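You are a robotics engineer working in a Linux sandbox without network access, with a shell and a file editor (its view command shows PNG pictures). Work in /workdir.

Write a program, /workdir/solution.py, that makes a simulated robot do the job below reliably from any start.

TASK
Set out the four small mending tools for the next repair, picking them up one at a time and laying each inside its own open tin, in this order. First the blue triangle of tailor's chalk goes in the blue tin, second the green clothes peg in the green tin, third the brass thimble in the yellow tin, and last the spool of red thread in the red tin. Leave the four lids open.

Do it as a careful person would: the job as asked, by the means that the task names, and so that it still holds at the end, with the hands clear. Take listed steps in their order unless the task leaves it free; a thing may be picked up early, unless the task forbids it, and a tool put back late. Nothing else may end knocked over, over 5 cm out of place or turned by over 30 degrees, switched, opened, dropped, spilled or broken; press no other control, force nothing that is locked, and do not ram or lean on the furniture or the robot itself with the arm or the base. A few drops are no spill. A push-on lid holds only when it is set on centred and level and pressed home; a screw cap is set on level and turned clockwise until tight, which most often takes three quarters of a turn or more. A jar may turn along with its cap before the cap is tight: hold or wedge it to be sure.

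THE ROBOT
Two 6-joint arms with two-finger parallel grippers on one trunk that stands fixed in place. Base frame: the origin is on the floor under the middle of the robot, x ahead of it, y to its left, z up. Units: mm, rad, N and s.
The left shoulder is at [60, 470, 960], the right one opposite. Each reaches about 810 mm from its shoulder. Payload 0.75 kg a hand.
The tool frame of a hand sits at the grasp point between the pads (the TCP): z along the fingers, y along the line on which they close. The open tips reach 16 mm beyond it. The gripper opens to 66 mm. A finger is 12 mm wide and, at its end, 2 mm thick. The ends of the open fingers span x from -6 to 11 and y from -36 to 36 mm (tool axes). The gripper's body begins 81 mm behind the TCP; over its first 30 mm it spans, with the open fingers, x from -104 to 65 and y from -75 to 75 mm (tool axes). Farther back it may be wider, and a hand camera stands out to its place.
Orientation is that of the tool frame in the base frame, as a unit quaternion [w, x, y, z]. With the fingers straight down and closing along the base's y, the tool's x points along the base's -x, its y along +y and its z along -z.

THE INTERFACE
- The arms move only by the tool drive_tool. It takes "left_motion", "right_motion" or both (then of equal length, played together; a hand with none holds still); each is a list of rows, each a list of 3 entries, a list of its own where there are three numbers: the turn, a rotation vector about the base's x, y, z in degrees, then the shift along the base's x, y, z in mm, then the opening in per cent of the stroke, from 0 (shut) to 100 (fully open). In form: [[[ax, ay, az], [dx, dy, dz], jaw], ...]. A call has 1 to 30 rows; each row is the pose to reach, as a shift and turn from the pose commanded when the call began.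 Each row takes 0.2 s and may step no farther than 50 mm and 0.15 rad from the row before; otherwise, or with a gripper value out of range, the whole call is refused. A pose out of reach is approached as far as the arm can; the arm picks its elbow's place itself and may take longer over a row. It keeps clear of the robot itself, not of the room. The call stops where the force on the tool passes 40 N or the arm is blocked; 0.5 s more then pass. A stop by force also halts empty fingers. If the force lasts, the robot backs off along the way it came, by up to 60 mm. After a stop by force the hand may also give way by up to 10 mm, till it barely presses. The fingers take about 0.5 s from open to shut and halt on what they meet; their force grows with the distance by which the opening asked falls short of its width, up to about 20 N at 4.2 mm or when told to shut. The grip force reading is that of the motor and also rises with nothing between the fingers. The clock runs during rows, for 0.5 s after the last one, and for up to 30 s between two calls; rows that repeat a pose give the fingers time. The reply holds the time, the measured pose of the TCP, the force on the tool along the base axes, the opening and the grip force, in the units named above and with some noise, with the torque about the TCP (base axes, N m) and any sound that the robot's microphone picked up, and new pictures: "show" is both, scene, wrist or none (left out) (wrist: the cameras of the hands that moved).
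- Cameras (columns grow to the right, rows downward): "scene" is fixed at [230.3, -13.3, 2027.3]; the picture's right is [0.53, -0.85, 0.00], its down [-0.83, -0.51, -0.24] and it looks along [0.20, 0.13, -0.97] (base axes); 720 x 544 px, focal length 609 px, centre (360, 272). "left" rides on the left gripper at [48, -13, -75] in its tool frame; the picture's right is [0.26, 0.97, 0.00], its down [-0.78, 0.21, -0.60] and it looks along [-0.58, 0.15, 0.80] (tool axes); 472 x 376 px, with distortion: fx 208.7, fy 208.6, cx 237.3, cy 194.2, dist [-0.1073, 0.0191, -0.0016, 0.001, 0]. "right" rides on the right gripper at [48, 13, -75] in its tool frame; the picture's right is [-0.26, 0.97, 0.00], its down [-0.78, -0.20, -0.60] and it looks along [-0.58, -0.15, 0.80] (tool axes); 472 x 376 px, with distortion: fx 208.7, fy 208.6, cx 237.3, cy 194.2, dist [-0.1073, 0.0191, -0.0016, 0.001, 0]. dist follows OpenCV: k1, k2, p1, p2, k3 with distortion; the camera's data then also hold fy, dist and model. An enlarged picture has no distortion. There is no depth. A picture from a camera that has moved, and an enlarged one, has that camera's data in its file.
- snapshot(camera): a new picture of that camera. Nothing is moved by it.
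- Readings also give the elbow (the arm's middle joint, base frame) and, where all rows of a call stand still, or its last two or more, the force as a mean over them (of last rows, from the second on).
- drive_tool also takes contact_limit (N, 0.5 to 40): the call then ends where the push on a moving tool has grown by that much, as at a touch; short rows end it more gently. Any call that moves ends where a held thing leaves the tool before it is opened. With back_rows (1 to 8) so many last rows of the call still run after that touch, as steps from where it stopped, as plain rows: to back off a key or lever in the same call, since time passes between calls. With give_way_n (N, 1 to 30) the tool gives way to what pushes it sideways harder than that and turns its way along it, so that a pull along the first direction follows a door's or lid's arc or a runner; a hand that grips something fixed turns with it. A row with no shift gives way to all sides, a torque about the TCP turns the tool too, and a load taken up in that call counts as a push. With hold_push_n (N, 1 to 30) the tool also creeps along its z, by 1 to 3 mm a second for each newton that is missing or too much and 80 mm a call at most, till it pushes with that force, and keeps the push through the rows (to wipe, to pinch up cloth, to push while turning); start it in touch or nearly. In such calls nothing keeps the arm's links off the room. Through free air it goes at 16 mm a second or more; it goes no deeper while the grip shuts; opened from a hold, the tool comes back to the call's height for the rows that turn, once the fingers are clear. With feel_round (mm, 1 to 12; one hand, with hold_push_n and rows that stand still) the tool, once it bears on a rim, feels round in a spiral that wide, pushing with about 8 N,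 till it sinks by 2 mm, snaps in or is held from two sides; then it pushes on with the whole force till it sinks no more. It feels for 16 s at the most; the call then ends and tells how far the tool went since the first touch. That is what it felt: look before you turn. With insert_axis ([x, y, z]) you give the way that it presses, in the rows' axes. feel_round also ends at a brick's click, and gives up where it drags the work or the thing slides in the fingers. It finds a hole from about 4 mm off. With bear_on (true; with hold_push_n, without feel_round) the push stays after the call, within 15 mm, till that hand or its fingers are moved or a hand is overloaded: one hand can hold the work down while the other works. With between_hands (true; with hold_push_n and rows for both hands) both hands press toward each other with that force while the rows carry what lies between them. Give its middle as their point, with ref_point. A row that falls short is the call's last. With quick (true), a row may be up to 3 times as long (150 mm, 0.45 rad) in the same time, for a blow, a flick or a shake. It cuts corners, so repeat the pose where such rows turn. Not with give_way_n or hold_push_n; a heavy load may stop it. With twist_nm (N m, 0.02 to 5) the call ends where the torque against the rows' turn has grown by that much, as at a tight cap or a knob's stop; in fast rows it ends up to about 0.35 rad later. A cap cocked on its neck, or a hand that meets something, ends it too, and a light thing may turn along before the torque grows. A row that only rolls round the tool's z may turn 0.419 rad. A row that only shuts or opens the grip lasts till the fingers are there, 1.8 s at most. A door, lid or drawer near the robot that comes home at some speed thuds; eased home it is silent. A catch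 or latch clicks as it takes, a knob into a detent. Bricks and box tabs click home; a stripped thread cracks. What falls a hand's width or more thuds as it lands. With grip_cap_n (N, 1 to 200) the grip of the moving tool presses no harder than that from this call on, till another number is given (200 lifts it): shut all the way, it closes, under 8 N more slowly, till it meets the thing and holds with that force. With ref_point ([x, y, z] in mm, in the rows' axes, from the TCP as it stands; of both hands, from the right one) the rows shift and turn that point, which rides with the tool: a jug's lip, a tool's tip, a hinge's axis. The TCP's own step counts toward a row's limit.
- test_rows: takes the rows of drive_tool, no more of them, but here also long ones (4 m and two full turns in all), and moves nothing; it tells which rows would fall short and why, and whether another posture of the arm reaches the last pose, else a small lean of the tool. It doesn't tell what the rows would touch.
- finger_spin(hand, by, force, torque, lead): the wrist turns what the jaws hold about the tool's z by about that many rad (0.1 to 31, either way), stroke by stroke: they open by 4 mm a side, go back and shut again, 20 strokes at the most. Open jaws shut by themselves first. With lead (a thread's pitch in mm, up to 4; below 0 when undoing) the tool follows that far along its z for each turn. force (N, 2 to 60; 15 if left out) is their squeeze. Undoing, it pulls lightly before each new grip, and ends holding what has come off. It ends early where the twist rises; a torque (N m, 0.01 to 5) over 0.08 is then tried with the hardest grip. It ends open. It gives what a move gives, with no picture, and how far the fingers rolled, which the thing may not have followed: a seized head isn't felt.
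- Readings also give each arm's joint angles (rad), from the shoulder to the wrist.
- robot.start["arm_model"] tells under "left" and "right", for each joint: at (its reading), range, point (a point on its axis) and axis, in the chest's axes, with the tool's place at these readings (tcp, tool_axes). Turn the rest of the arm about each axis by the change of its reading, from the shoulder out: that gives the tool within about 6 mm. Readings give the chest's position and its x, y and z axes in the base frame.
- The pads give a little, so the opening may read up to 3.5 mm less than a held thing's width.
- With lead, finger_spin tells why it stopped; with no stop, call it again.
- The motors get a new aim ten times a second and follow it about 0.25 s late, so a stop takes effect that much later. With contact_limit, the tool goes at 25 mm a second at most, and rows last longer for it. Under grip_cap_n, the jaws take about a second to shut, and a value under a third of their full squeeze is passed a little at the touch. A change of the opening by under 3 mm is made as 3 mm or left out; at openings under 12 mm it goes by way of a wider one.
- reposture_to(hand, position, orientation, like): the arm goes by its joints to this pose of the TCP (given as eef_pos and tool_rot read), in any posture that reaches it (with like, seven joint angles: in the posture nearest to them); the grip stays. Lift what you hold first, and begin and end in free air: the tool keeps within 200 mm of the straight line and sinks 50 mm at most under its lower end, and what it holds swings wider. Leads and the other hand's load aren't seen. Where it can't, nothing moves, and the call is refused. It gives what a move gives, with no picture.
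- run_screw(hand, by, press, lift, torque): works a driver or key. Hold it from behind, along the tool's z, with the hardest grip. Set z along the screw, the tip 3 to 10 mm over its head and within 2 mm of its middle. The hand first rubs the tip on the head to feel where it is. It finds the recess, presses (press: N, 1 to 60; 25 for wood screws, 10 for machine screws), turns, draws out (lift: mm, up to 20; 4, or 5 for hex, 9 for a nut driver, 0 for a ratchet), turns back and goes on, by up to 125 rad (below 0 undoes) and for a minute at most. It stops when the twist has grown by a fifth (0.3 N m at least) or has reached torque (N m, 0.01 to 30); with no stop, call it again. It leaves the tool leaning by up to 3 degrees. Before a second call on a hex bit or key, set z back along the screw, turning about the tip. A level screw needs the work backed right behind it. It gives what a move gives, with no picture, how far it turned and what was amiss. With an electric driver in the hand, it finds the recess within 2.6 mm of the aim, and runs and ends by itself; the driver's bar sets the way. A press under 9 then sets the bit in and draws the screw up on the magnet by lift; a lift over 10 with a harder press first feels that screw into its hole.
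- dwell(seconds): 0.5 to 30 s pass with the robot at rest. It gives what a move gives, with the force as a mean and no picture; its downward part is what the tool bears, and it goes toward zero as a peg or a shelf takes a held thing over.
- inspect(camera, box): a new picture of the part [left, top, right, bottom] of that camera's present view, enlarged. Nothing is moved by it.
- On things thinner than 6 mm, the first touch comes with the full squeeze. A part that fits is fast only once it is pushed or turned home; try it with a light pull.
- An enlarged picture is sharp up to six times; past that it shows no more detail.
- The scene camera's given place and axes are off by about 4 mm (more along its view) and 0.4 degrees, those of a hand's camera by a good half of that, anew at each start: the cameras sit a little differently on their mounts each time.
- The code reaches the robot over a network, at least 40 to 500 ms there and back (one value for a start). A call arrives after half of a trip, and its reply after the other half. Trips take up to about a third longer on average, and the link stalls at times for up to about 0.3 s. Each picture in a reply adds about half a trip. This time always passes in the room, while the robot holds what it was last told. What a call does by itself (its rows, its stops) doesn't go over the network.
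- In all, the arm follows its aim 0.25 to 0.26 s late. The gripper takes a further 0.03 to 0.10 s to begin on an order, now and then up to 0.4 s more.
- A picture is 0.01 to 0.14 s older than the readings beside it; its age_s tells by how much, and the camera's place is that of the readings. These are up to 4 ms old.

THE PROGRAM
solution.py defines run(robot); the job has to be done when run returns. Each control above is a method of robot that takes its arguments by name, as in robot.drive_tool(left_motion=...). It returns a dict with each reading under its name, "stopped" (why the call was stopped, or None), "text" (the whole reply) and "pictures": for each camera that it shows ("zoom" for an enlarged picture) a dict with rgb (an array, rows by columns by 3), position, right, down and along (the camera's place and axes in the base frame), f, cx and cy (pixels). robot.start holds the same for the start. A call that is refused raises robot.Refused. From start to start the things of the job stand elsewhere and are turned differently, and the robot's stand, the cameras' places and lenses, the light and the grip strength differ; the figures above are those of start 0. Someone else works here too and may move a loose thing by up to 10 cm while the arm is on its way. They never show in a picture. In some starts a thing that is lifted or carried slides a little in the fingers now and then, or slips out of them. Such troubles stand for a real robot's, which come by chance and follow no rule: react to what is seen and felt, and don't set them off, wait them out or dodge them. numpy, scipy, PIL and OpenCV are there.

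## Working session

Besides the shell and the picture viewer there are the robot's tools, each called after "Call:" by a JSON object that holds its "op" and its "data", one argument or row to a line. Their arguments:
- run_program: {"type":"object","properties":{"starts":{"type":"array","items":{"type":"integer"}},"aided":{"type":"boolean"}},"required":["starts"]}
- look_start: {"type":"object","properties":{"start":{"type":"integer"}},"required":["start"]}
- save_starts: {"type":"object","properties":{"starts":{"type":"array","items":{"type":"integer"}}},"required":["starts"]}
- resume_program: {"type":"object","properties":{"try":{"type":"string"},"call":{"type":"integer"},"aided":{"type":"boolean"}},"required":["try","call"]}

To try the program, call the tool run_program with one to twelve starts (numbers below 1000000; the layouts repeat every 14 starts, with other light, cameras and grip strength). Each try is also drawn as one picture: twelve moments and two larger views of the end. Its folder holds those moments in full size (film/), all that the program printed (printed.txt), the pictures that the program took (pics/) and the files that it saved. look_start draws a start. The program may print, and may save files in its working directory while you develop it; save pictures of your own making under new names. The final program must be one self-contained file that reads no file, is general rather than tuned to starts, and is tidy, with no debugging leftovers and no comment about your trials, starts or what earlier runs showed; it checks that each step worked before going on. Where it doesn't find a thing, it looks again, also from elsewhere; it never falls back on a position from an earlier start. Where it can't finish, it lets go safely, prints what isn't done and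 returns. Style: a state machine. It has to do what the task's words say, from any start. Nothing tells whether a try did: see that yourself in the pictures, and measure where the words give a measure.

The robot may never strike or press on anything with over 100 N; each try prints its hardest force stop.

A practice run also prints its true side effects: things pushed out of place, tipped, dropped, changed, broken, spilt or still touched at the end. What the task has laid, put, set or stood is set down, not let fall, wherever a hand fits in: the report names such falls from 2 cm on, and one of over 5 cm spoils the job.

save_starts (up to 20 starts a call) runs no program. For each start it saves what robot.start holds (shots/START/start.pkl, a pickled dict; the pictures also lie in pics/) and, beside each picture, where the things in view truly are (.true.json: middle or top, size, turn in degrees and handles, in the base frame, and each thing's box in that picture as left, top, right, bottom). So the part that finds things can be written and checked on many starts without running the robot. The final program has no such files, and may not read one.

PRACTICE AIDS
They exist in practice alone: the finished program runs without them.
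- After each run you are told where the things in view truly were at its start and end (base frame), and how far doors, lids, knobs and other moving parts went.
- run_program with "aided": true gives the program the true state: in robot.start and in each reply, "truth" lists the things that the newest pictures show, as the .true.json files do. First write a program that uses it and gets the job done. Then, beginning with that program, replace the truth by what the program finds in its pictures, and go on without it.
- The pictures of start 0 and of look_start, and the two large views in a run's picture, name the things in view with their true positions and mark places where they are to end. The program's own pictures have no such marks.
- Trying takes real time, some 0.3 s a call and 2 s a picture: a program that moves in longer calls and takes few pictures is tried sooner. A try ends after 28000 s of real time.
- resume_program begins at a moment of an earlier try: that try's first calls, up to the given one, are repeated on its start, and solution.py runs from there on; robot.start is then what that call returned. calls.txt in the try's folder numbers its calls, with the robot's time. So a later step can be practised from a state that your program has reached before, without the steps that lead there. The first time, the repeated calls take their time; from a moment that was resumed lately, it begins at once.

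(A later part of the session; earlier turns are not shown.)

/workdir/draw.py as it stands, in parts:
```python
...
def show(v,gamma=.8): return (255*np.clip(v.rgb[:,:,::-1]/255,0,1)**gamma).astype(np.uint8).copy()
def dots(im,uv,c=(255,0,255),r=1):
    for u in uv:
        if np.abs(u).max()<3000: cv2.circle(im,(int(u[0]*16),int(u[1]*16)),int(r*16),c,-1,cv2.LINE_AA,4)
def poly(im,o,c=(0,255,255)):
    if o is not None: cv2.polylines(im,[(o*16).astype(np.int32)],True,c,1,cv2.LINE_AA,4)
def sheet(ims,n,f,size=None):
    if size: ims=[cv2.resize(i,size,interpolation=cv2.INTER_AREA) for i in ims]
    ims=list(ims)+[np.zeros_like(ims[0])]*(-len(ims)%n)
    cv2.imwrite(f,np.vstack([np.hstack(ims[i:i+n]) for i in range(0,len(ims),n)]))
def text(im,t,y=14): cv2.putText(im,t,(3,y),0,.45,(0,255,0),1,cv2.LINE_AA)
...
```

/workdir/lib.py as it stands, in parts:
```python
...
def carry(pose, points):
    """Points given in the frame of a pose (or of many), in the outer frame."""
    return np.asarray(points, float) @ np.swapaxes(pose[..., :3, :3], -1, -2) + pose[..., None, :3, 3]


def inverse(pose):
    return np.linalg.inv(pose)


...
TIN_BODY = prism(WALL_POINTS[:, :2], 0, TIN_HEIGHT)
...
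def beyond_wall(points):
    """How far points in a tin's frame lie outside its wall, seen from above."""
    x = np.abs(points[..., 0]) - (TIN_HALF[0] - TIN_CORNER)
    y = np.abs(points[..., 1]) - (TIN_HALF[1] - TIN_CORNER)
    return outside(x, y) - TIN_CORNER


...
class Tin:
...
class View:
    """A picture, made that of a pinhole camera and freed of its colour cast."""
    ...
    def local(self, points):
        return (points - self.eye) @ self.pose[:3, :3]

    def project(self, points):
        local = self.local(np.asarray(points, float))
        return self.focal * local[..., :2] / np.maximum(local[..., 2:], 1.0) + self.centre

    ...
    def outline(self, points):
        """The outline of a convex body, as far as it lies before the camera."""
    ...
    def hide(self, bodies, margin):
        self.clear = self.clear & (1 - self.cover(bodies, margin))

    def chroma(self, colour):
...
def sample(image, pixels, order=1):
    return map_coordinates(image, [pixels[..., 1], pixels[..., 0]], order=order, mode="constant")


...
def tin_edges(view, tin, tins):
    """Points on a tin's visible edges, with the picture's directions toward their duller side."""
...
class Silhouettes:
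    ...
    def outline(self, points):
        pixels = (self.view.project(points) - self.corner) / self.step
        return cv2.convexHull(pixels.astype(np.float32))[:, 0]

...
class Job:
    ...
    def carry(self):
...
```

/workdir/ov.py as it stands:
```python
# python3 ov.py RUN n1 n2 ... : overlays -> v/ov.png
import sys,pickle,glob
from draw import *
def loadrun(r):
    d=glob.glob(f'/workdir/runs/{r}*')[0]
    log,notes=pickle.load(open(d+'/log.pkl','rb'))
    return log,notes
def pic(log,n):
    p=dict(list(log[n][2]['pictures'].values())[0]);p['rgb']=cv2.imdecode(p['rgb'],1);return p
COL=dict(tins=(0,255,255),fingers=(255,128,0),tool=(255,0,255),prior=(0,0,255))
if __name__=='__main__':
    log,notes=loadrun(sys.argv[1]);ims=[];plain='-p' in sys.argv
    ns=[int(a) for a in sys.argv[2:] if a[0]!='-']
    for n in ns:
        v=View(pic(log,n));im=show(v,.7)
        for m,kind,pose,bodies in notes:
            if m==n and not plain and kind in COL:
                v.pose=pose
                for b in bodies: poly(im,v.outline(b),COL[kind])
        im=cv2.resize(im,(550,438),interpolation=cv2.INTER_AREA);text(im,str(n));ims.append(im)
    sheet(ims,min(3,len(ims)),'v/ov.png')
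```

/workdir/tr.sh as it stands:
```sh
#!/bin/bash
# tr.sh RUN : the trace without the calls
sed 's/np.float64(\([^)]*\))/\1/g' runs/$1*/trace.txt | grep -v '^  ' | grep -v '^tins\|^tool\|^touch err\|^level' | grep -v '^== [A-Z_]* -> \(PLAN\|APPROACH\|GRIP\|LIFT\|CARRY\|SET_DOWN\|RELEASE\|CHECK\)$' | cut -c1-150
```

```bash
cd /workdir; f(){ sed 's/np.float64(\([^)]*\))/\1/g' runs/$1/trace.txt; }; f 008_start5 | awk '/locate green/{g++} g==2' | grep -v '^tool\|^level\|snapshot\|inspect' | head -90 | cut -c1-165
```

```text
locate green#0 (327.9 -27.7 925.0) y70 m0.74
== SURVEY -> PLAN
plan 1.0 c32 [-90.   0.  -5.] 12.0 39.0 [449.8 49.6 -0.2 y178.9 l-4.9,-14.0]
plan -1.0 c49 [-90.  21.   5.] 12.0 39.0 [449.7 64.7 9.3 y187.2 l20.9,-20.5]
== PLAN -> APPROACH
  87 l t133 19 [-8.0, -4.2, 0.3] [-1.5, -574.8, -116.6] -> [280.2, -11.5, 1047.9] F [-10.2, 24.8, -11.2] o 66.0   
  align {'b': (15, 1.0), 'g': (141, 0.84), 'y': (80, 0.82)}
tins ['green', 'yellow'] err [5.2 2.1 -5.4 | -0.1 1.0 1.5] sd [0.9 1.6 2.4 | 0.3 0.6 0.4] mount [ 1.  -1.  -0.9] at [284.0 -11.6 1025.7 y0.9 l-6.2,-4.6]
sight green#0 (327.4 -29.0 925.0) y70 m0.94 in hand [-23.1  -6.8 103.1]
  89 l t138 16 [13.2, -15.4, -109.5] [41.5, -6.7, -9.2] -> [320.4, -20.6, 1038.5] F [-14.2, 23.6, -10.1] o 39.0   
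  align {'g': (38, 0.87), 'y': (62, 0.89), 'r': (8, 0.62)}
tins ['green', 'yellow'] err [1.2 -0.4 -2.6 | -0.6 1.8 1.4] sd [0.9 1.2 1.6 | 0.6 0.5 0.4] mount [ 1. -1. -1.] at [326.9 -19.9 1019.6 y-110.4 l-7.2,-5.3]
sight green#0 (326.5 -29.7 925.0) y70 m0.91 in hand [10.6 -9.3 92.2]
  91 l t140 2 [0.2, -2.3, 0.8] [1.4, 2.4, -12.1] -> [325.2, -19.9, 1007.4] F [15.5, -30.9, 9.3] o 39.0   
  92 l t142 2 [1.1, -0.1, 0.3] [0.1, 0.5, -12.0] -> [325.7, -19.1, 1001.4] F [11.2, -22.7, 7.8] o 39.0   
  93 l t143 2 [0.9, 0.8, -0.2] [-0.2, -0.6, -12.0] -> [323.9, -19.7, 995.0] F [9.1, -19.2, 7.6] o 39.0   
  94 l t144 2 [1.3, 0.9, 0.1] [1.7, -0.2, -12.0] -> [323.3, -18.7, 990.5] F [-13.4, 27.1, -9.8] o 39.0   
  95 l t146 2 [0.8, 0.5, 0.0] [2.4, -1.4, -12.0] -> [326.5, -19.9, 982.1] F [-0.9, 1.3, 4.0] o 39.0   
  96 l t147 2 [1.2, 1.0, 0.1] [-0.3, -0.5, -12.0] -> [325.6, -19.8, 966.6] F [-12.0, 24.5, -7.0] o 39.0   
== APPROACH -> GRIP
  align {'g': (18, 0.94), 'y': (10, 0.8), 'r': (2, 1.0)}
tins [] err [1.2 -0.3 -3.0 | -0.6 1.6 1.4] sd [2.3 2.4 2.6 | 1.0 0.9 0.9] mount [ 1. -1. -1.] at [331.7 -17.3 947.0 y-110.0 l-1.7,-5.0]
sight green#0 (326.7 -29.1 925.0) y70 m0.87 in hand [-2. -3. 19.]
  98 l t149 1 [0.1, 0.0, -0.1] [-1.1, -0.9, -8.0] -> [326.2, -21.0, 960.7] F [-8.2, 16.0, -2.4] o 39.0   
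  99 l t150 1 [0.2, -0.1, -0.2] [-0.5, 0.1, -7.5] -> [325.7, -20.2, 950.0] F [5.6, -12.1, 6.7] o 39.0   
  100 l t151 1 [-0.3, -0.3, -0.1] [-0.0, -0.6, -2.5] -> [326.0, -20.9, 947.9] F [6.7, -11.4, 6.1] o 39.0   
  101 l t152 1 [-0.2, -0.1, -0.1] [-0.3, 0.0, -2.5] -> [326.4, -21.4, 943.0] F [11.1, -21.1, 12.9] o 39.2   
  102 l t153 1 [-0.0, 0.0, -0.1] [-0.7, 0.5, -2.5] -> [326.1, -21.2, 943.2] F [13.9, -24.4, 14.3] o 38.8   
  103 l t154 1 [0.0, 0.0, -0.0] [-0.0, -0.0, 6.0] -> [325.2, -19.4, 944.8] F [-10.1, 20.8, -7.1] o 39.0   
touched; off by [-0.5 1.5 -2.3 y0.0 l0.2,-0.0]
touch err [2.2 0.9 -1.5 | -0.6 1.7 1.3]
  align {'g': (9, 0.0), 'y': (6, 0.0)}
tins [] err [2.2 0.9 -1.5 | -0.6 1.7 1.3] sd [1.9 2.1 1.0 | 1.0 1.0 0.9] mount [ 1. -1. -1.] at [332.2 -15.8 927.2 y-110.2 l-1.5,-5.1]
sight green#0 (327.1 -28.9 925.0) y69 m0.87 in hand [-2.9 -0.4 -0.1]
  105 l t156 1 [0.0, 0.0, 0.0] [-1.3, -2.6, 0.0] -> [323.5, -22.4, 948.5] F [-13.1, 27.2, -7.1] o 39.0   
  106 l t157 1 [0.2, 0.0, -0.2] [1.5, 0.5, -2.5] -> [323.5, -22.5, 948.5] F [-3.1, 6.3, 2.0] o 39.0   
  107 l t158 1 [0.0, 0.0, 0.0] [0.0, -0.0, -2.5] -> [324.3, -23.2, 947.8] F [-3.9, 7.7, 1.5] o 39.0   
  108 l t159 1 [0.0, 0.0, 0.0] [0.0, -0.0, -2.5] -> [324.9, -23.5, 944.5] F [3.7, -6.3, 6.0] o 39.0   
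  109 l t160 1 [0.2, 0.3, 0.1] [0.7, 1.7, -2.5] -> [324.7, -23.3, 943.0] F [2.7, -5.9, 8.1] o 39.0   
  110 l t162 1 [0.2, 0.3, 0.1] [0.9, 1.5, -2.5] -> [324.5, -23.0, 943.0] F [-0.8, -1.4, 5.5] o 38.6   
  111 l t163 1 [0.0, 0.0, 0.0] [-0.0, -0.0, -2.5] -> [324.6, -23.0, 943.0] F [7.5, -18.8, 16.3] o 38.6   
  112 l t164 1 [0.0, 0.0, 0.0] [0.0, -0.0, 6.0] -> [323.5, -21.4, 942.9] F [-10.6, 17.7, -3.8] o 38.8   
touched; off by [-2.3 0.3 -2.1 y-0.2 l-0.3,0.4]
touch err [2.6 1.7 0.3 | -0.6 1.7 1.3]
  align {'g': (9, 0.0), 'y': (7, 0.0)}
tins [] err [2.6 1.7 0.3 | -0.6 1.7 1.3] sd [1.6 1.7 0.7 | 1.0 1.0 1.0] mount [ 1. -1. -1.] at [331.2 -16.6 927.0 y-110.8 l-1.8,-4.7]
sight green#0 (327.6 -28.8 925.0) y69 m0.89 in hand [-1.2  1.1  0. ]
  114 l t166 3 [0.0, 0.0, 0.0] [0.0, 0.0, 0.0] -> [324.2, -20.8, 941.9] F [-5.6, 10.2, 0.2] o 11.5   
== GRIP -> LIFT
  115 l t167 2 [0.0, 0.0, -0.0] [-0.0, -0.0, 20.0] -> [324.4, -20.1, 959.8] F [-13.6, 28.5, -7.9] o 11.5   
  116 l t170 8 [-5.1, -2.8, -0.7] [-2.2, 2.4, 60.6] -> [325.7, -19.6, 999.0] F [3.4, -4.8, -4.3] o 11.5   
  117 l t171 2 [-2.1, -1.1, -0.3] [-3.5, 1.9, 21.4] -> [323.7, -18.6, 1023.5] F [16.1, -29.8, 10.3] o 11.5   
== LIFT -> CARRY
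  118 l t175 12 [19.8, -17.8, -67.0] [19.2, 67.1, 20.1] -> [339.9, 46.4, 1048.8] F [10.1, -20.0, 6.6] o 11.5   
  align {'b': (35, 0.86), 'g': (55, 0.95), 'y': (72, 0.82), 'r': (15, 0.93)}
tins ['blue', 'green', 'yellow'] err [-1.2 3.4 -4.2 | -0.6 1.5 1.5] sd [0.5 0.7 0.7 | 0.3 0.4 0.1] mount [ 1. -1. -1.] at [348.8 47.2 1030.4 y-181.8 l-5.6,-16.8]
   hold [-2.1  4.8  5.8] m 0.61 -> 0.74
held shift [-0.6  0.   7.4] turn [ 0.  11.5 -0. ] m0.74
  120 l t178 6 [-13.1, 6.1, 38.3] [103.6, 10.2, 4.1] -> [441.9, 60.5, 1065.9] F [-18.2, 22.4, -14.5] o 11.5   
  121 l t179 2 [-0.4, 1.6, -0.1] [3.7, -4.7, -12.5] -> [445.4, 55.9, 1053.7] F [-19.7, 22.1, -12.6] o 11.5   
== CARRY -> SET_DOWN
  align {'b': (27, 0.93), 'g': (71, 0.7), 'y': (8, 0.62)}
tins ['blue', 'green'] err [1.4 0.6 -1.8 | -0.9 2.2 0.9] sd [0.5 0.5 0.4 | 0.3 0.6 0.2] mount [ 1. -1. -1.] at [456.3 55.6 1037.4 y-141.4 l-7.4,-14.2]
  123 l t181 1 [0.0, 0.0, -0.0] [-5.0, 3.5, 0.0] -> [444.3, 57.0, 1037.1] F [21.4, -23.8, 10.4] o 11.5   
  124 l t182 1 [-0.6, -1.3, 0.5] [-1.2, 1.1, -3.7] -> [443.6, 58.2, 1031.6] F [21.6, -24.7, 9.0] o 11.5   
  align {'b': (23, 1.0), 'g': (67, 0.7), 'y': (7, 0.43)}
tins ['blue', 'green'] err [1.6 0.6 -1.4 | -0.9 2.2 0.8] sd [0.4 0.3 0.4 | 0.2 0.4 0.2] mount [ 1. -1. -1.] at [454.1 59.3 1014.7 y-141.3 l-6.5,-14.2]
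  126 l t184 1 [-0.0, -0.0, 0.0] [-2.6, -0.4, 0.0] -> [441.3, 58.3, 1031.1] F [20.7, -24.1, 9.2] o 11.5   
  127 l t185 1 [0.8, 0.8, -0.1] [1.8, -0.8, -9.9] -> [441.6, 58.1, 1029.1] F [15.2, -18.1, 8.9] o 11.5   
  128 l t186 1 [0.0, 0.0, -0.0] [-0.0, 0.0, -10.0] -> [441.4, 57.9, 1015.9] F [9.7, -11.0, 2.3] o 11.5   
  129 l t187 1 [1.5, 1.1, -1.4] [0.9, -0.7, -9.9] -> [439.5, 60.0, 1016.5] F [-14.8, 17.4, -8.8] o 11.5   
  130 l t188 1 [0.0, 0.0, -0.0] [-0.0, -0.0, -10.0] -> [440.3, 58.8, 1010.2] F [7.4, -8.9, 7.6] o 11.5   
  131 l t189 1 [0.7, 1.1, -0.7] [1.4, -1.5, -9.9] -> [439.8, 57.6, 1000.4] F [-18.0, 20.4, -9.9] o 11.5   
  132 l t190 1 [0.4, 0.9, -1.9] [1.8, -0.2, -9.9] -> [442.4, 57.6, 992.3] F [-8.9, 9.2, -0.4] o 11.5   
  133 l t192 1 [0.6, 0.7, -1.9] [-0.3, -0.3, -9.9] -> [443.1, 56.5, 985.2] F [3.7, -5.5, 7.4] o 11.5   
  134 l t193 1 [0.5, 0.6, -0.5] [-0.8, 0.8, -4.5] -> [442.4, 57.0, 981.4] F [2.3, -4.4, 6.3] o 11.5   
  135 l t194 1 [-0.1, 1.8, -2.1] [0.7, 0.4, -7.8] -> [441.8, 58.1, 969.5] F [-13.6, 14.9, -4.9] o 11.5   
  136 l t195 1 [-0.4, -0.2, -0.4] [1.2, -0.6, -2.5] -> [442.5, 58.3, 968.0] F [-9.1, 9.0, 0.1] o 11.5   
  137 l t196 1 [-0.5, -0.4, -0.1] [0.7, -0.9, -2.5] -> [444.7, 56.0, 965.6] F [5.6, -6.7, 6.5] o 11.5   
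  138 l t197 1 [0.2, 0.2, 0.2] [-1.5, 1.4, -2.5] -> [442.8, 57.7, 956.8] F [9.1, -9.4, 5.2] o 11.5   
  139 l t198 1 [-0.2, -0.4, 0.2] [0.4, -0.3, -2.5] -> [443.8, 57.6, 954.2] F [10.5, -11.8, 5.7] o 11.5   
  140 l t199 1 [-0.0, -0.2, -0.3] [-0.6, -0.2, -2.5] -> [444.2, 57.8, 949.2] F [14.4, -16.1, 8.6] o 11.5   
!! touch_down nothing was felt at the expected height
!! set_down nothing was felt at the expected height
  141 l t200 1 [0.0, 0.0, 0.0] [0.0, 0.0, 0.0] -> [444.2, 57.8, 949.1] F [14.4, -15.3, 8.1] o 11.5   
  142 l t201 1 [0.0, 0.0, 0.0] [-0.0, -0.0, 8.0] -> [442.5, 59.4, 949.8] F [-9.3, 11.1, -7.9] o 11.5   
  143 l t202 1 [-0.5, -0.4, -0.2] [1.7, -1.6, 7.3] -> [444.0, 58.4, 957.2] F [-7.4, 8.7, -5.7] o 11.5   
  144 l t206 12 [-3.6, -4.3, 12.1] [-0.8, -2.5, 82.5] -> [446.1, 52.6, 1040.8] F [-10.5, 13.2, -10.9] o 11.5   
== RECOVER -> CARRY
  145 l t208 4 [1.3, -0.1, -2.4] [-102.7, 5.6, 9.7] -> [344.8, 55.3, 1049.6] F [13.0, -20.7, 8.6] o 11.5   
```

```bash
cd /workdir && cat > hv.py <<'P'
# hv.py run:n ... : crops of hand views with all overlays
import sys
from ov import *
ims=[]
for a in sys.argv[1:]:
    r,ns=a.split(':');log,notes=loadrun(r)
    for n in map(int,ns.split(',')):
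        v=View(pic(log,n));im=cv2.resize(show(v,.55),None,fx=1.5,fy=1.5,interpolation=cv2.INTER_CUBIC)
        for m,kind,pose,bodies in notes:
            if m==n and kind in('tool','prior','tins'):
                v.pose=pose
                for b in bodies:
                    o=v.outline(b)
                    if o is not None: poly(im,o*1.5+.25,COL[kind])
        im=im[30:490,200:620].copy();text(im,a.split(':')[0][4:]+' '+str(n));ims.append(im)
sheet(ims,min(4,len(ims)),'v/ov.png')
P
for s in 0 1 2 4 5 6; do echo "-- $s"; sed 's/np.float64(\([^)]*\))/\1/g' runs/008_start$s/trace.txt | awk '/snapshot/{n=$1} /   hold/{printf "%s%s; ", n, $0} /!! (carry|set_down) the tin/{printf "[TIN %s %s] ", n, al} /align/{al=$0}' | tr -s ' ' | cut -c1-520; echo; done
```

```text
-- 0
40 hold [0. 1.8 0.5] m 0.90 -> 0.93; 99 hold [10.4 4.4 -1.6] m 0.77 -> 0.79; 167 hold [-1.1 3.7 0.4] m 0.55 -> 0.57; 224 hold [-1.2 2.4 -0.3] m 0.34 -> 0.36; 

-- 1
37 hold [ 0.3 0.5 -1. ] m 0.95 -> 0.97; 99 hold [7.7 6. 2.2] m 0.66 -> 0.80; [TIN 129 align {'b': (115, 0.77), 'y': (27, 1.0)}] 194 hold [-0.9 6.1 6.6] m 0.67 -> 0.82; 222 hold [16. -2.7 5.6] m 0.51 -> 0.64; 307 hold [ 2.2 9.4 14.6] m 0.36 -> 0.59; 368 hold [ 0.4 -0.1 0. ] m 0.84 -> 0.84; 417 hold [-2.4 4. 0.9] m 0.25 -> 0.25; 

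-- 2
37 hold [ 0.6 1.6 -1. ] m 0.89 -> 0.97; 96 hold [11.8 6.9 0. ] m 0.63 -> 0.75; 158 hold [ 0.9 0.7 -0.4] m 0.74 -> 0.81; [TIN 160 align {'g': (44, 0.66), 'r': (47, 0.68)}] 165 hold [ 0. -0.1 0.1] m 0.83 -> 0.83; 216 hold [-2.6 4.3 -0. ] m 0.28 -> 0.30; 

-- 4
36 hold [ 0.7 -0.4 1.3] m 0.93 -> 0.96; 101 hold [0.1 0.6 2.7] m 0.88 -> 0.90; 170 hold [ 0.7 -0.7 0.1] m 0.86 -> 0.87; 220 hold [-1.6 2.8 -0.2] m 0.30 -> 0.31; 

-- 5
35 hold [ 1.3 1.2 -0.3] m 0.86 -> 0.96; 119 hold [-2.1 4.8 5.8] m 0.61 -> 0.74; 146 hold [12.2 -6.8 -2.2] m 0.75 -> 0.73; 229 hold [-1.4 9.1 7.5] m 0.57 -> 0.76; 262 hold [ 3.6 -3.7 -3.6] m 0.70 -> 0.75; 340 hold [-2.1 5.6 3.4] m 0.70 -> 0.82; [TIN 346 align {'b': (36, 0.81), 'y': (67, 0.78)}] 351 hold [ 9.8 -4.3 -1.4] m 0.73 -> 0.73; 441 hold [0.3 5. 5.3] m 0.62 -> 0.74; 469 hold [10.4 -5.5 -1.9] m 0.73 -> 0.74; 553 hold [-2. 5. 2.9] m 0.74 -> 0.83; [TIN 559 align {'b': (34, 0.82), 'y': (59, 0.68)}] 564 hold [ 6.2

-- 6
40 hold [1. 0.2 0.2] m 0.91 -> 0.95; 102 hold [7.2 5.8 2.2] m 0.63 -> 0.72; [TIN 131 align {'b': (118, 0.78), 'y': (28, 0.96)}] 200 hold [14.5 -0.3 7.1] m 0.43 -> 0.54; 262 hold [1.3 1.1 1.2] m 0.72 -> 0.85; 315 hold [-1. 2.6 0.3] m 0.34 -> 0.35; 
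```

```bash
cd /workdir && python3 hv.py 008_start0:99,167 008_start1:99,129,307 008_start2:96,160 008_start5:119,122,146,346 008_start6:102
```

```text
(no output)
```

View /workdir/v/ov.png

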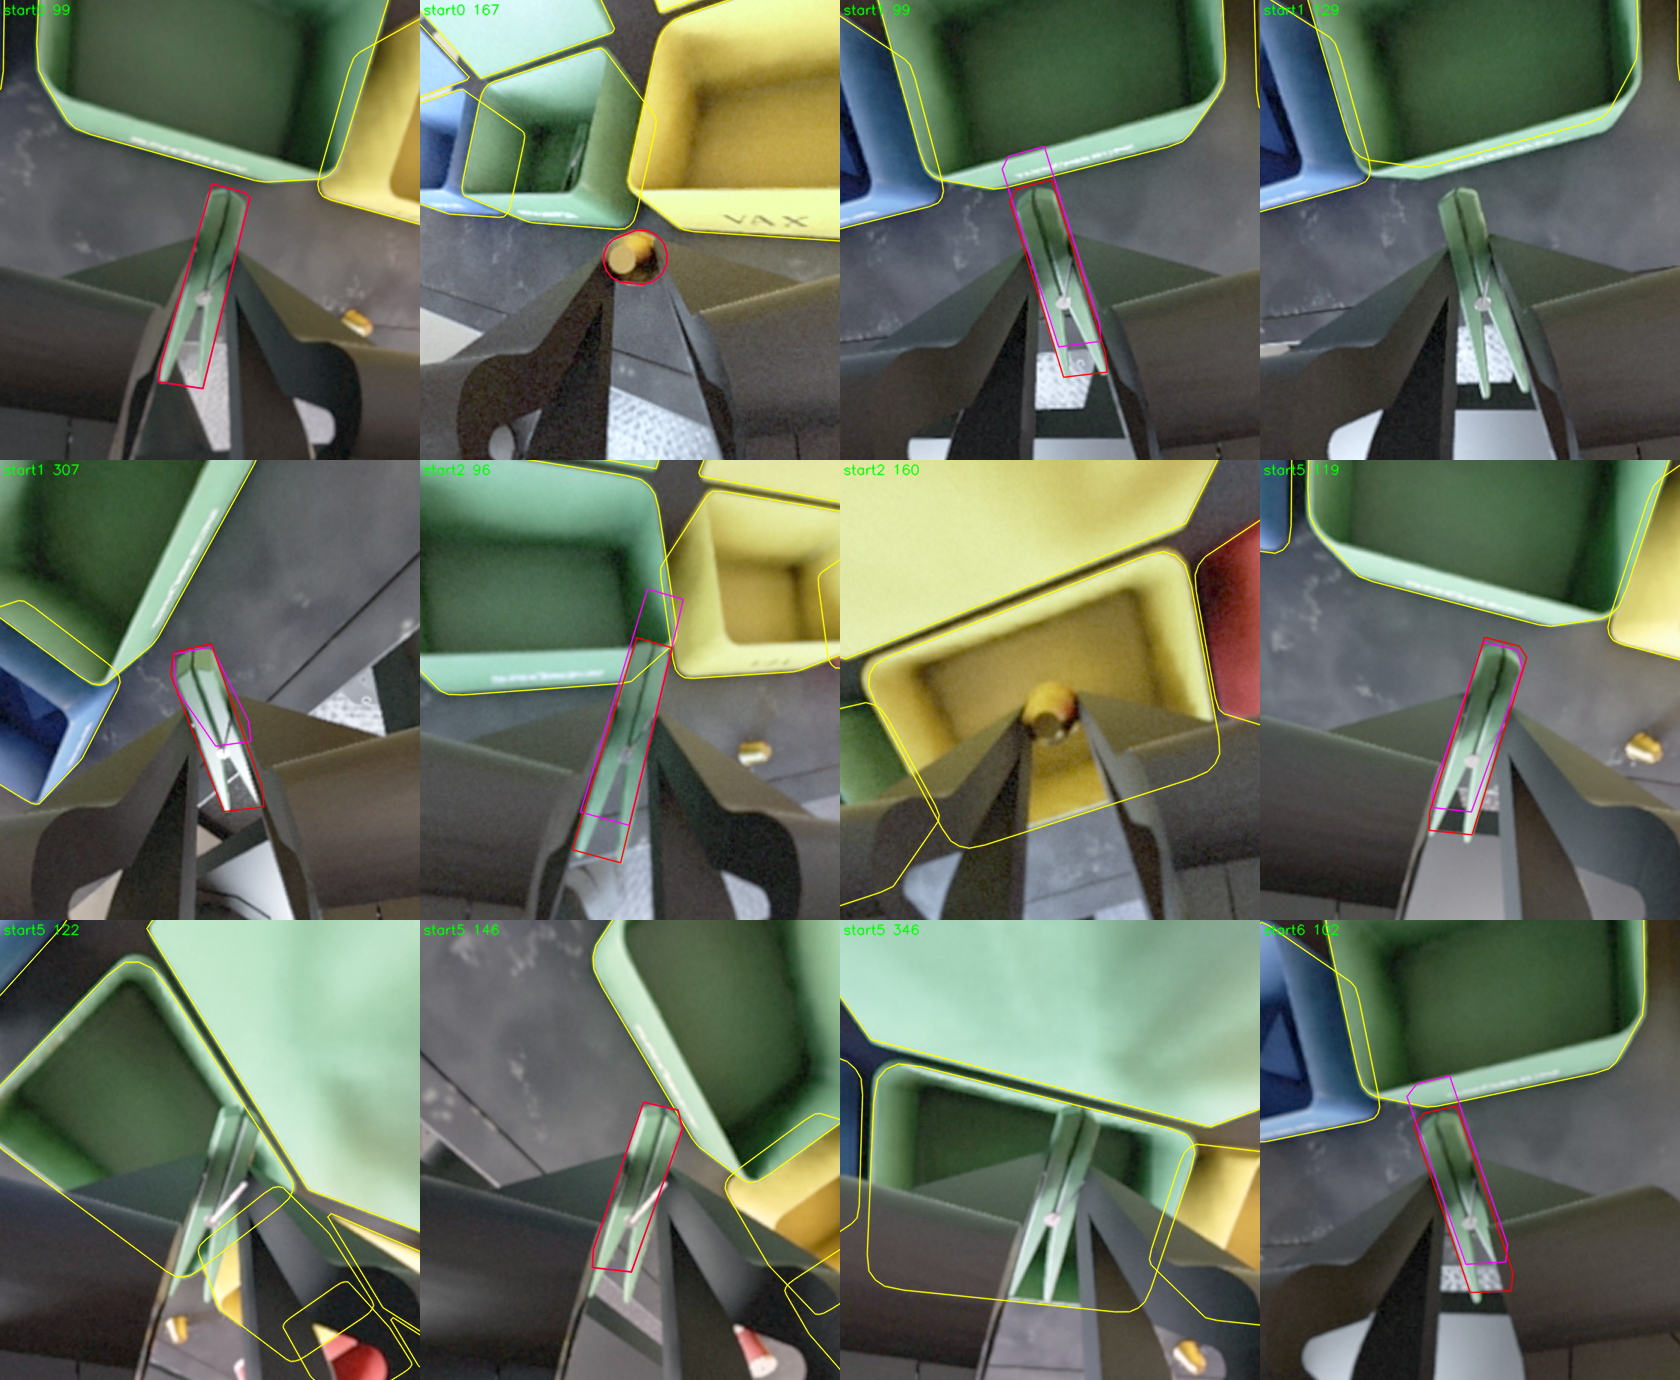

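```bash
cd /workdir && cat > ed.py <<'P'
# ed.py run:n:colour : edge points of a tin, green where an edge is found
import sys
from ov import *
def tins_at(notes,n):
    m,k,pose,bodies=[x for x in notes if x[0]==n and x[1]=='tins'][0]
    tins=[]
    for b in bodies[::2]:
        A=np.c_[TIN_BODY,np.ones(len(TIN_BODY))];M=np.linalg.lstsq(A,b,rcond=None)[0].T
        tins.append(np.vstack([M,[0,0,0,1]]))
    tins.sort(key=lambda p:-p[1,3])
    return pose,[Tin(c,p) for c,p in zip(('blue','green','yellow','red'),tins)]
def view_at(log,notes,n):
    v=View(pic(log,n));v.pose,tins=tins_at(notes,n)
    v.hide([x for x in notes if x[0]==n and x[1]=='fingers'][0][3],2)
    return v,tins
if __name__=='__main__':
  ims=[]
  for a in sys.argv[1:]:
    r,n,c=a.split(':');n=int(n);log,notes=loadrun(r);v,tins=view_at(log,notes,n)
    tin=[t for t in tins if t.colour[0]==c][0]
    P,N=tin_edges(v,tin,tins);ch=np.maximum(v.chroma(tin.colour),0);ch/=max(np.percentile(ch,99.7),30)
    im=cv2.resize(cv2.cvtColor((np.clip(ch,0,1)*255).astype(np.uint8),cv2.COLOR_GRAY2BGR),None,fx=1.5,fy=1.5)
    uv=v.project(P);off=np.arange(-5,5.1,.25);val=sample(cv2.GaussianBlur(ch,(0,0),.8),uv[:,None]+off[:,None]*N[:,None]);f=val[:,:-8]-val[:,8:]
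    b=f.argmax(1);ok=(abs(off[4:-4][b])<1.5)&(f.max(1)>.045)
    dots(im,uv[ok]*1.5,(0,255,0),2);dots(im,uv[~ok]*1.5,(0,0,255),2);text(im,'%s %.2f'%(a,ok.mean()));ims.append(im[:560])
  sheet(ims,2,'v/ov.png')
P
python3 ed.py 008_start2:160:y 008_start5:346:g; sed 's/np.float64(\([^)]*\))/\1/g' runs/008_start*/trace.txt | awk '/CARRY -> SET_DOWN/{s=1} /SET_DOWN -> |!! set_down/{s=0} s&&/align/{print}' | tr -d "':{}" | sed 's/ *align //' | tr '\n' '|' | cut -c1-2600
```

```text
b (71, 0.69), g (27, 0.74)|b (70, 0.69), g (20, 0.8)|b (39, 0.74), g (64, 0.7), y (72, 0.94), r (84, 0.81)|b (35, 0.77), g (58, 0.71), y (69, 0.96), r (82, 0.72)|b (115, 0.93), g (108, 0.75), y (66, 0.76), r (8, 0.62)|b (104, 0.82), g (105, 0.86), y (63, 0.76), r (4, 1.0)|g (42, 0.79), y (72, 0.71), r (79, 0.77)|g (16, 0.62), y (67, 0.78), r (72, 0.74)|b (72, 0.75), g (27, 0.67)|b (65, 0.68), g (13, 0.77)|b (73, 0.97), g (63, 0.65), y (36, 0.69)|b (69, 0.97), g (57, 0.53), y (32, 0.62)|b (31, 0.71), g (88, 0.89), y (9, 0.11)|b (15, 0.93), g (66, 0.85), y (5, 0.0)|b (34, 0.88), g (86, 0.87), y (10, 0.0)|b (16, 1.0), g (72, 0.89), y (7, 0.0)|b (25, 0.92), g (83, 0.7), y (18, 1.0)|b (24, 1.0), g (71, 0.79), y (12, 0.75)|g (33, 0.79), y (69, 0.48), r (49, 0.63)|g (13, 0.62), y (61, 0.67), r (20, 0.85)|g (12, 0.83), y (73, 0.75), r (69, 0.77)|g (5, 1.0), y (44, 0.75), r (71, 0.73)|b (72, 0.74), g (32, 0.78)|b (70, 0.76), g (23, 0.61)|b (14, 0.71), g (55, 0.91), y (100, 0.88), r (95, 0.88)|b (10, 0.8), g (57, 0.75), y (94, 0.86), r (45, 0.71)|g (38, 0.63), y (68, 0.41), r (47, 0.66)|g (44, 0.66), r (47, 0.68)|b (1, 0.0), g (45, 0.84), y (69, 0.51), r (53, 0.68)|g (26, 0.58), y (65, 0.46), r (40, 0.6)|g (17, 0.41), y (68, 0.82), r (68, 0.72)|g (5, 0.2), y (38, 0.76), r (68, 0.74)|b (69, 0.74), g (25, 0.64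)|b (68, 0.75), g (16, 0.75)|b (41, 0.66), g (64, 0.67), y (28, 0.68)|b (29, 0.59), g (59, 0.66), y (20, 0.75)|g (37, 0.78), y (69, 0.71), r (42, 0.62)|g (23, 0.7), y (64, 0.69), r (33, 0.48)|g (7, 0.71), y (68, 0.79), r (68, 0.72)|g (1, 1.0), y (37, 0.73), r (69, 0.75)|b (70, 0.76), g (24, 0.71)|b (66, 0.73), g (14, 0.79)|b (27, 0.93), g (71, 0.7), y (8, 0.62)|b (23, 1.0), g (67, 0.7), y (7, 0.43)|b (26, 0.96), g (72, 0.75), y (7, 0.57)|b (22, 1.0), g (57, 0.68), y (9, 0.78)|b (22, 0.95), g (73, 0.71), y (14, 0.71)|b (19, 1.0), g (69, 0.72), y (5, 0.4)|b (20, 0.95), g (76, 0.75), y (15, 0.8)|b (17, 0.94), g (63, 0.68), y (8, 0.5)|b (46, 0.76), g (65, 0.72), y (68, 0.85), r (31, 0.81)|b (36, 0.81), g (61, 0.44), y (60, 0.82), r (14, 0.5)|b (36, 0.81), y (67, 0.78)|b (29, 0.97), g (72, 0.72), y (4, 0.25)|b (25, 0.96), g (59, 0.64), y (1, 0.0)|b (27, 0.93), g (72, 0.72), y (11, 0.73)|b (23, 1.0), g (67, 0.76), y (11, 0.82)|b (28, 0.96), g (73, 0.73), y (12, 1.0)|b (26, 1.0), g (68, 0.75), y (14, 0.71)|b (46, 0.78), g (67, 0.73), y (66, 0.68), r (25, 0.96)|b (34, 0.76), g (64, 0.44), y (50, 0.8), r (8, 0.38)|b (34, 0.82), y (59, 0.68)|b (46, 0.8), g (67, 0.67), y (66, 0.8), r (22, 0.95)|b (38, 0.82), g (64, 0.5), y (58, 0.74), r (13, 0.54)|b (3, 0.0), g (44, 0.8),
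```

View /workdir/v/ov.png

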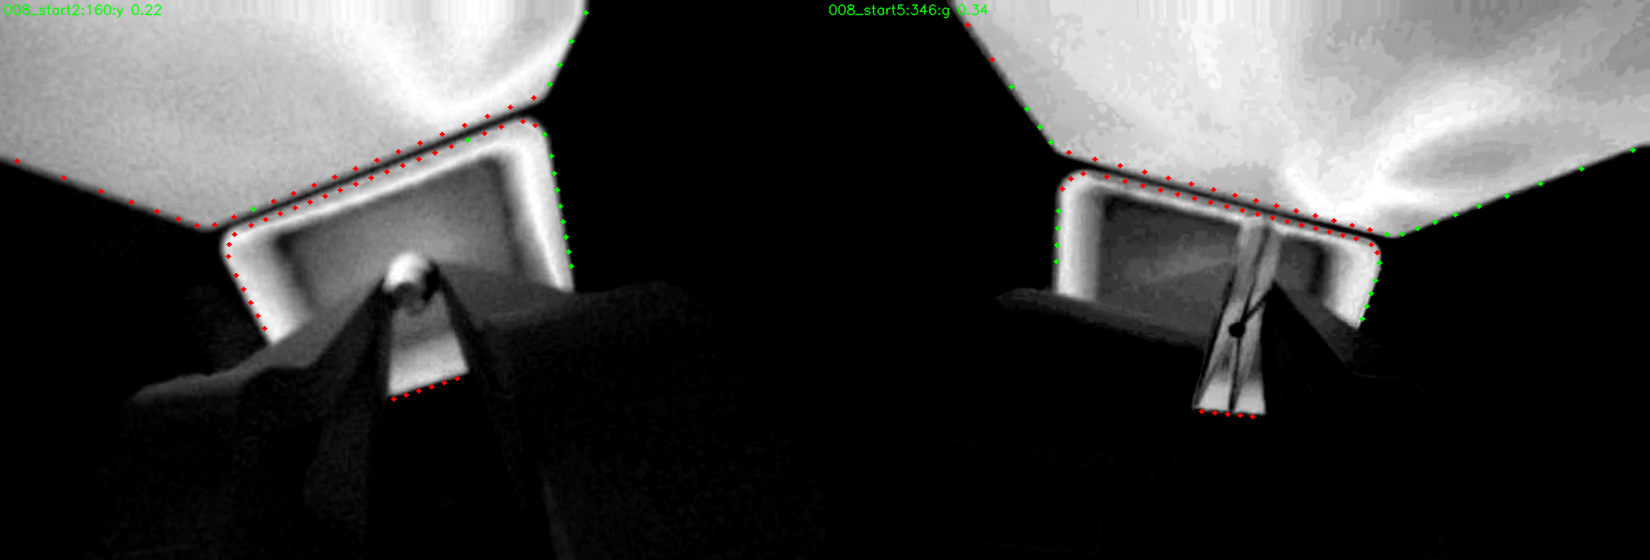

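```bash
cd /workdir && cat > res.py <<'P'
from ed import *
import collections
R=collections.defaultdict(list)
for r in sys.argv[1:]:
    log,notes=loadrun(r)
    for n in sorted({x[0] for x in notes if x[1]=='tins'}):
        v,tins=view_at(log,notes,n)
        for tin in tins:
            P,N=tin_edges(v,tin,tins)
            if len(P)<20: continue
            ch=np.maximum(v.chroma(tin.colour),0);ch/=max(np.percentile(ch,99.7),30)
            uv=v.project(P);off=np.arange(-6,6.1,.25);val=sample(cv2.GaussianBlur(ch,(0,0),.8),uv[:,None]+off[:,None]*N[:,None]);f=val[:,:-8]-val[:,8:]
            b=f.argmax(1);o=off[4:-4][b];L=carry(inverse(tin.pose),P);sc=v.focal/v.local(P)[:,2]
            for l,oo,ff,s in zip(L,o,f.max(1),sc):
                if ff<.08 or abs(oo)>4.7: continue
                if l[0]>46: k='lid bottom' if l[2]<63 else 'lid top' if l[2]>148 else 'lid side'
                elif l[2]<10: k='foot'
                else: k=('inner ' if beyond_wall(l)<-1 else 'outer ')+('side' if abs(l[0])<34 else 'back' if l[0]>0 else 'front')
                R[k].append((s,oo))
for k,a in sorted(R.items()):
    a=np.array(a);print('%-12s'%k,len(a),' '.join('%.1f-%.1f: %5.2f'%(lo,hi,np.median(a[m,1])) if (m:=(a[:,0]>lo)&(a[:,0]<=hi)).sum()>20 else ' '*14 for lo,hi in((0,.9),(.9,1.3),(1.3,1.8),(1.8,2.4),(2.4,5))))
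P
python3 res.py 007 008_start0 008_start2 008_start4 008_start6
```

```text
foot         3494 0.0-0.9:  0.00 0.9-1.3:  0.00 1.3-1.8:  0.00 1.8-2.4:  0.00               
inner back   201                               1.3-1.8: -0.25 1.8-2.4: -0.25               
inner front  2026 0.0-0.9:  0.25 0.9-1.3:  0.00 1.3-1.8:  0.00 1.8-2.4:  0.00 2.4-5.0: -0.25
inner side   1216 0.0-0.9:  0.25 0.9-1.3:  0.00 1.3-1.8:  0.00 1.8-2.4:  0.00 2.4-5.0:  0.25
lid bottom   2505 0.0-0.9:  0.00 0.9-1.3:  0.75 1.3-1.8:  1.75 1.8-2.4:  2.00 2.4-5.0:  1.00
lid side     1976 0.0-0.9:  0.00 0.9-1.3: -0.25 1.3-1.8:  0.50 1.8-2.4:  0.50 2.4-5.0:  0.00
lid top      683 0.0-0.9:  0.00 0.9-1.3:  0.00 1.3-1.8:  0.00 1.8-2.4:  0.75               
outer back   3328 0.0-0.9: -0.25 0.9-1.3:  0.50 1.3-1.8:  0.75 1.8-2.4:  0.75 2.4-5.0:  2.00
outer front  1105 0.0-0.9: -1.00 0.9-1.3: -0.75 1.3-1.8: -0.25 1.8-2.4:  0.25               
outer side   2017 0.0-0.9:  0.00 0.9-1.3:  0.12 1.3-1.8:  0.00 1.8-2.4:  0.00 2.4-5.0: -0.50
```

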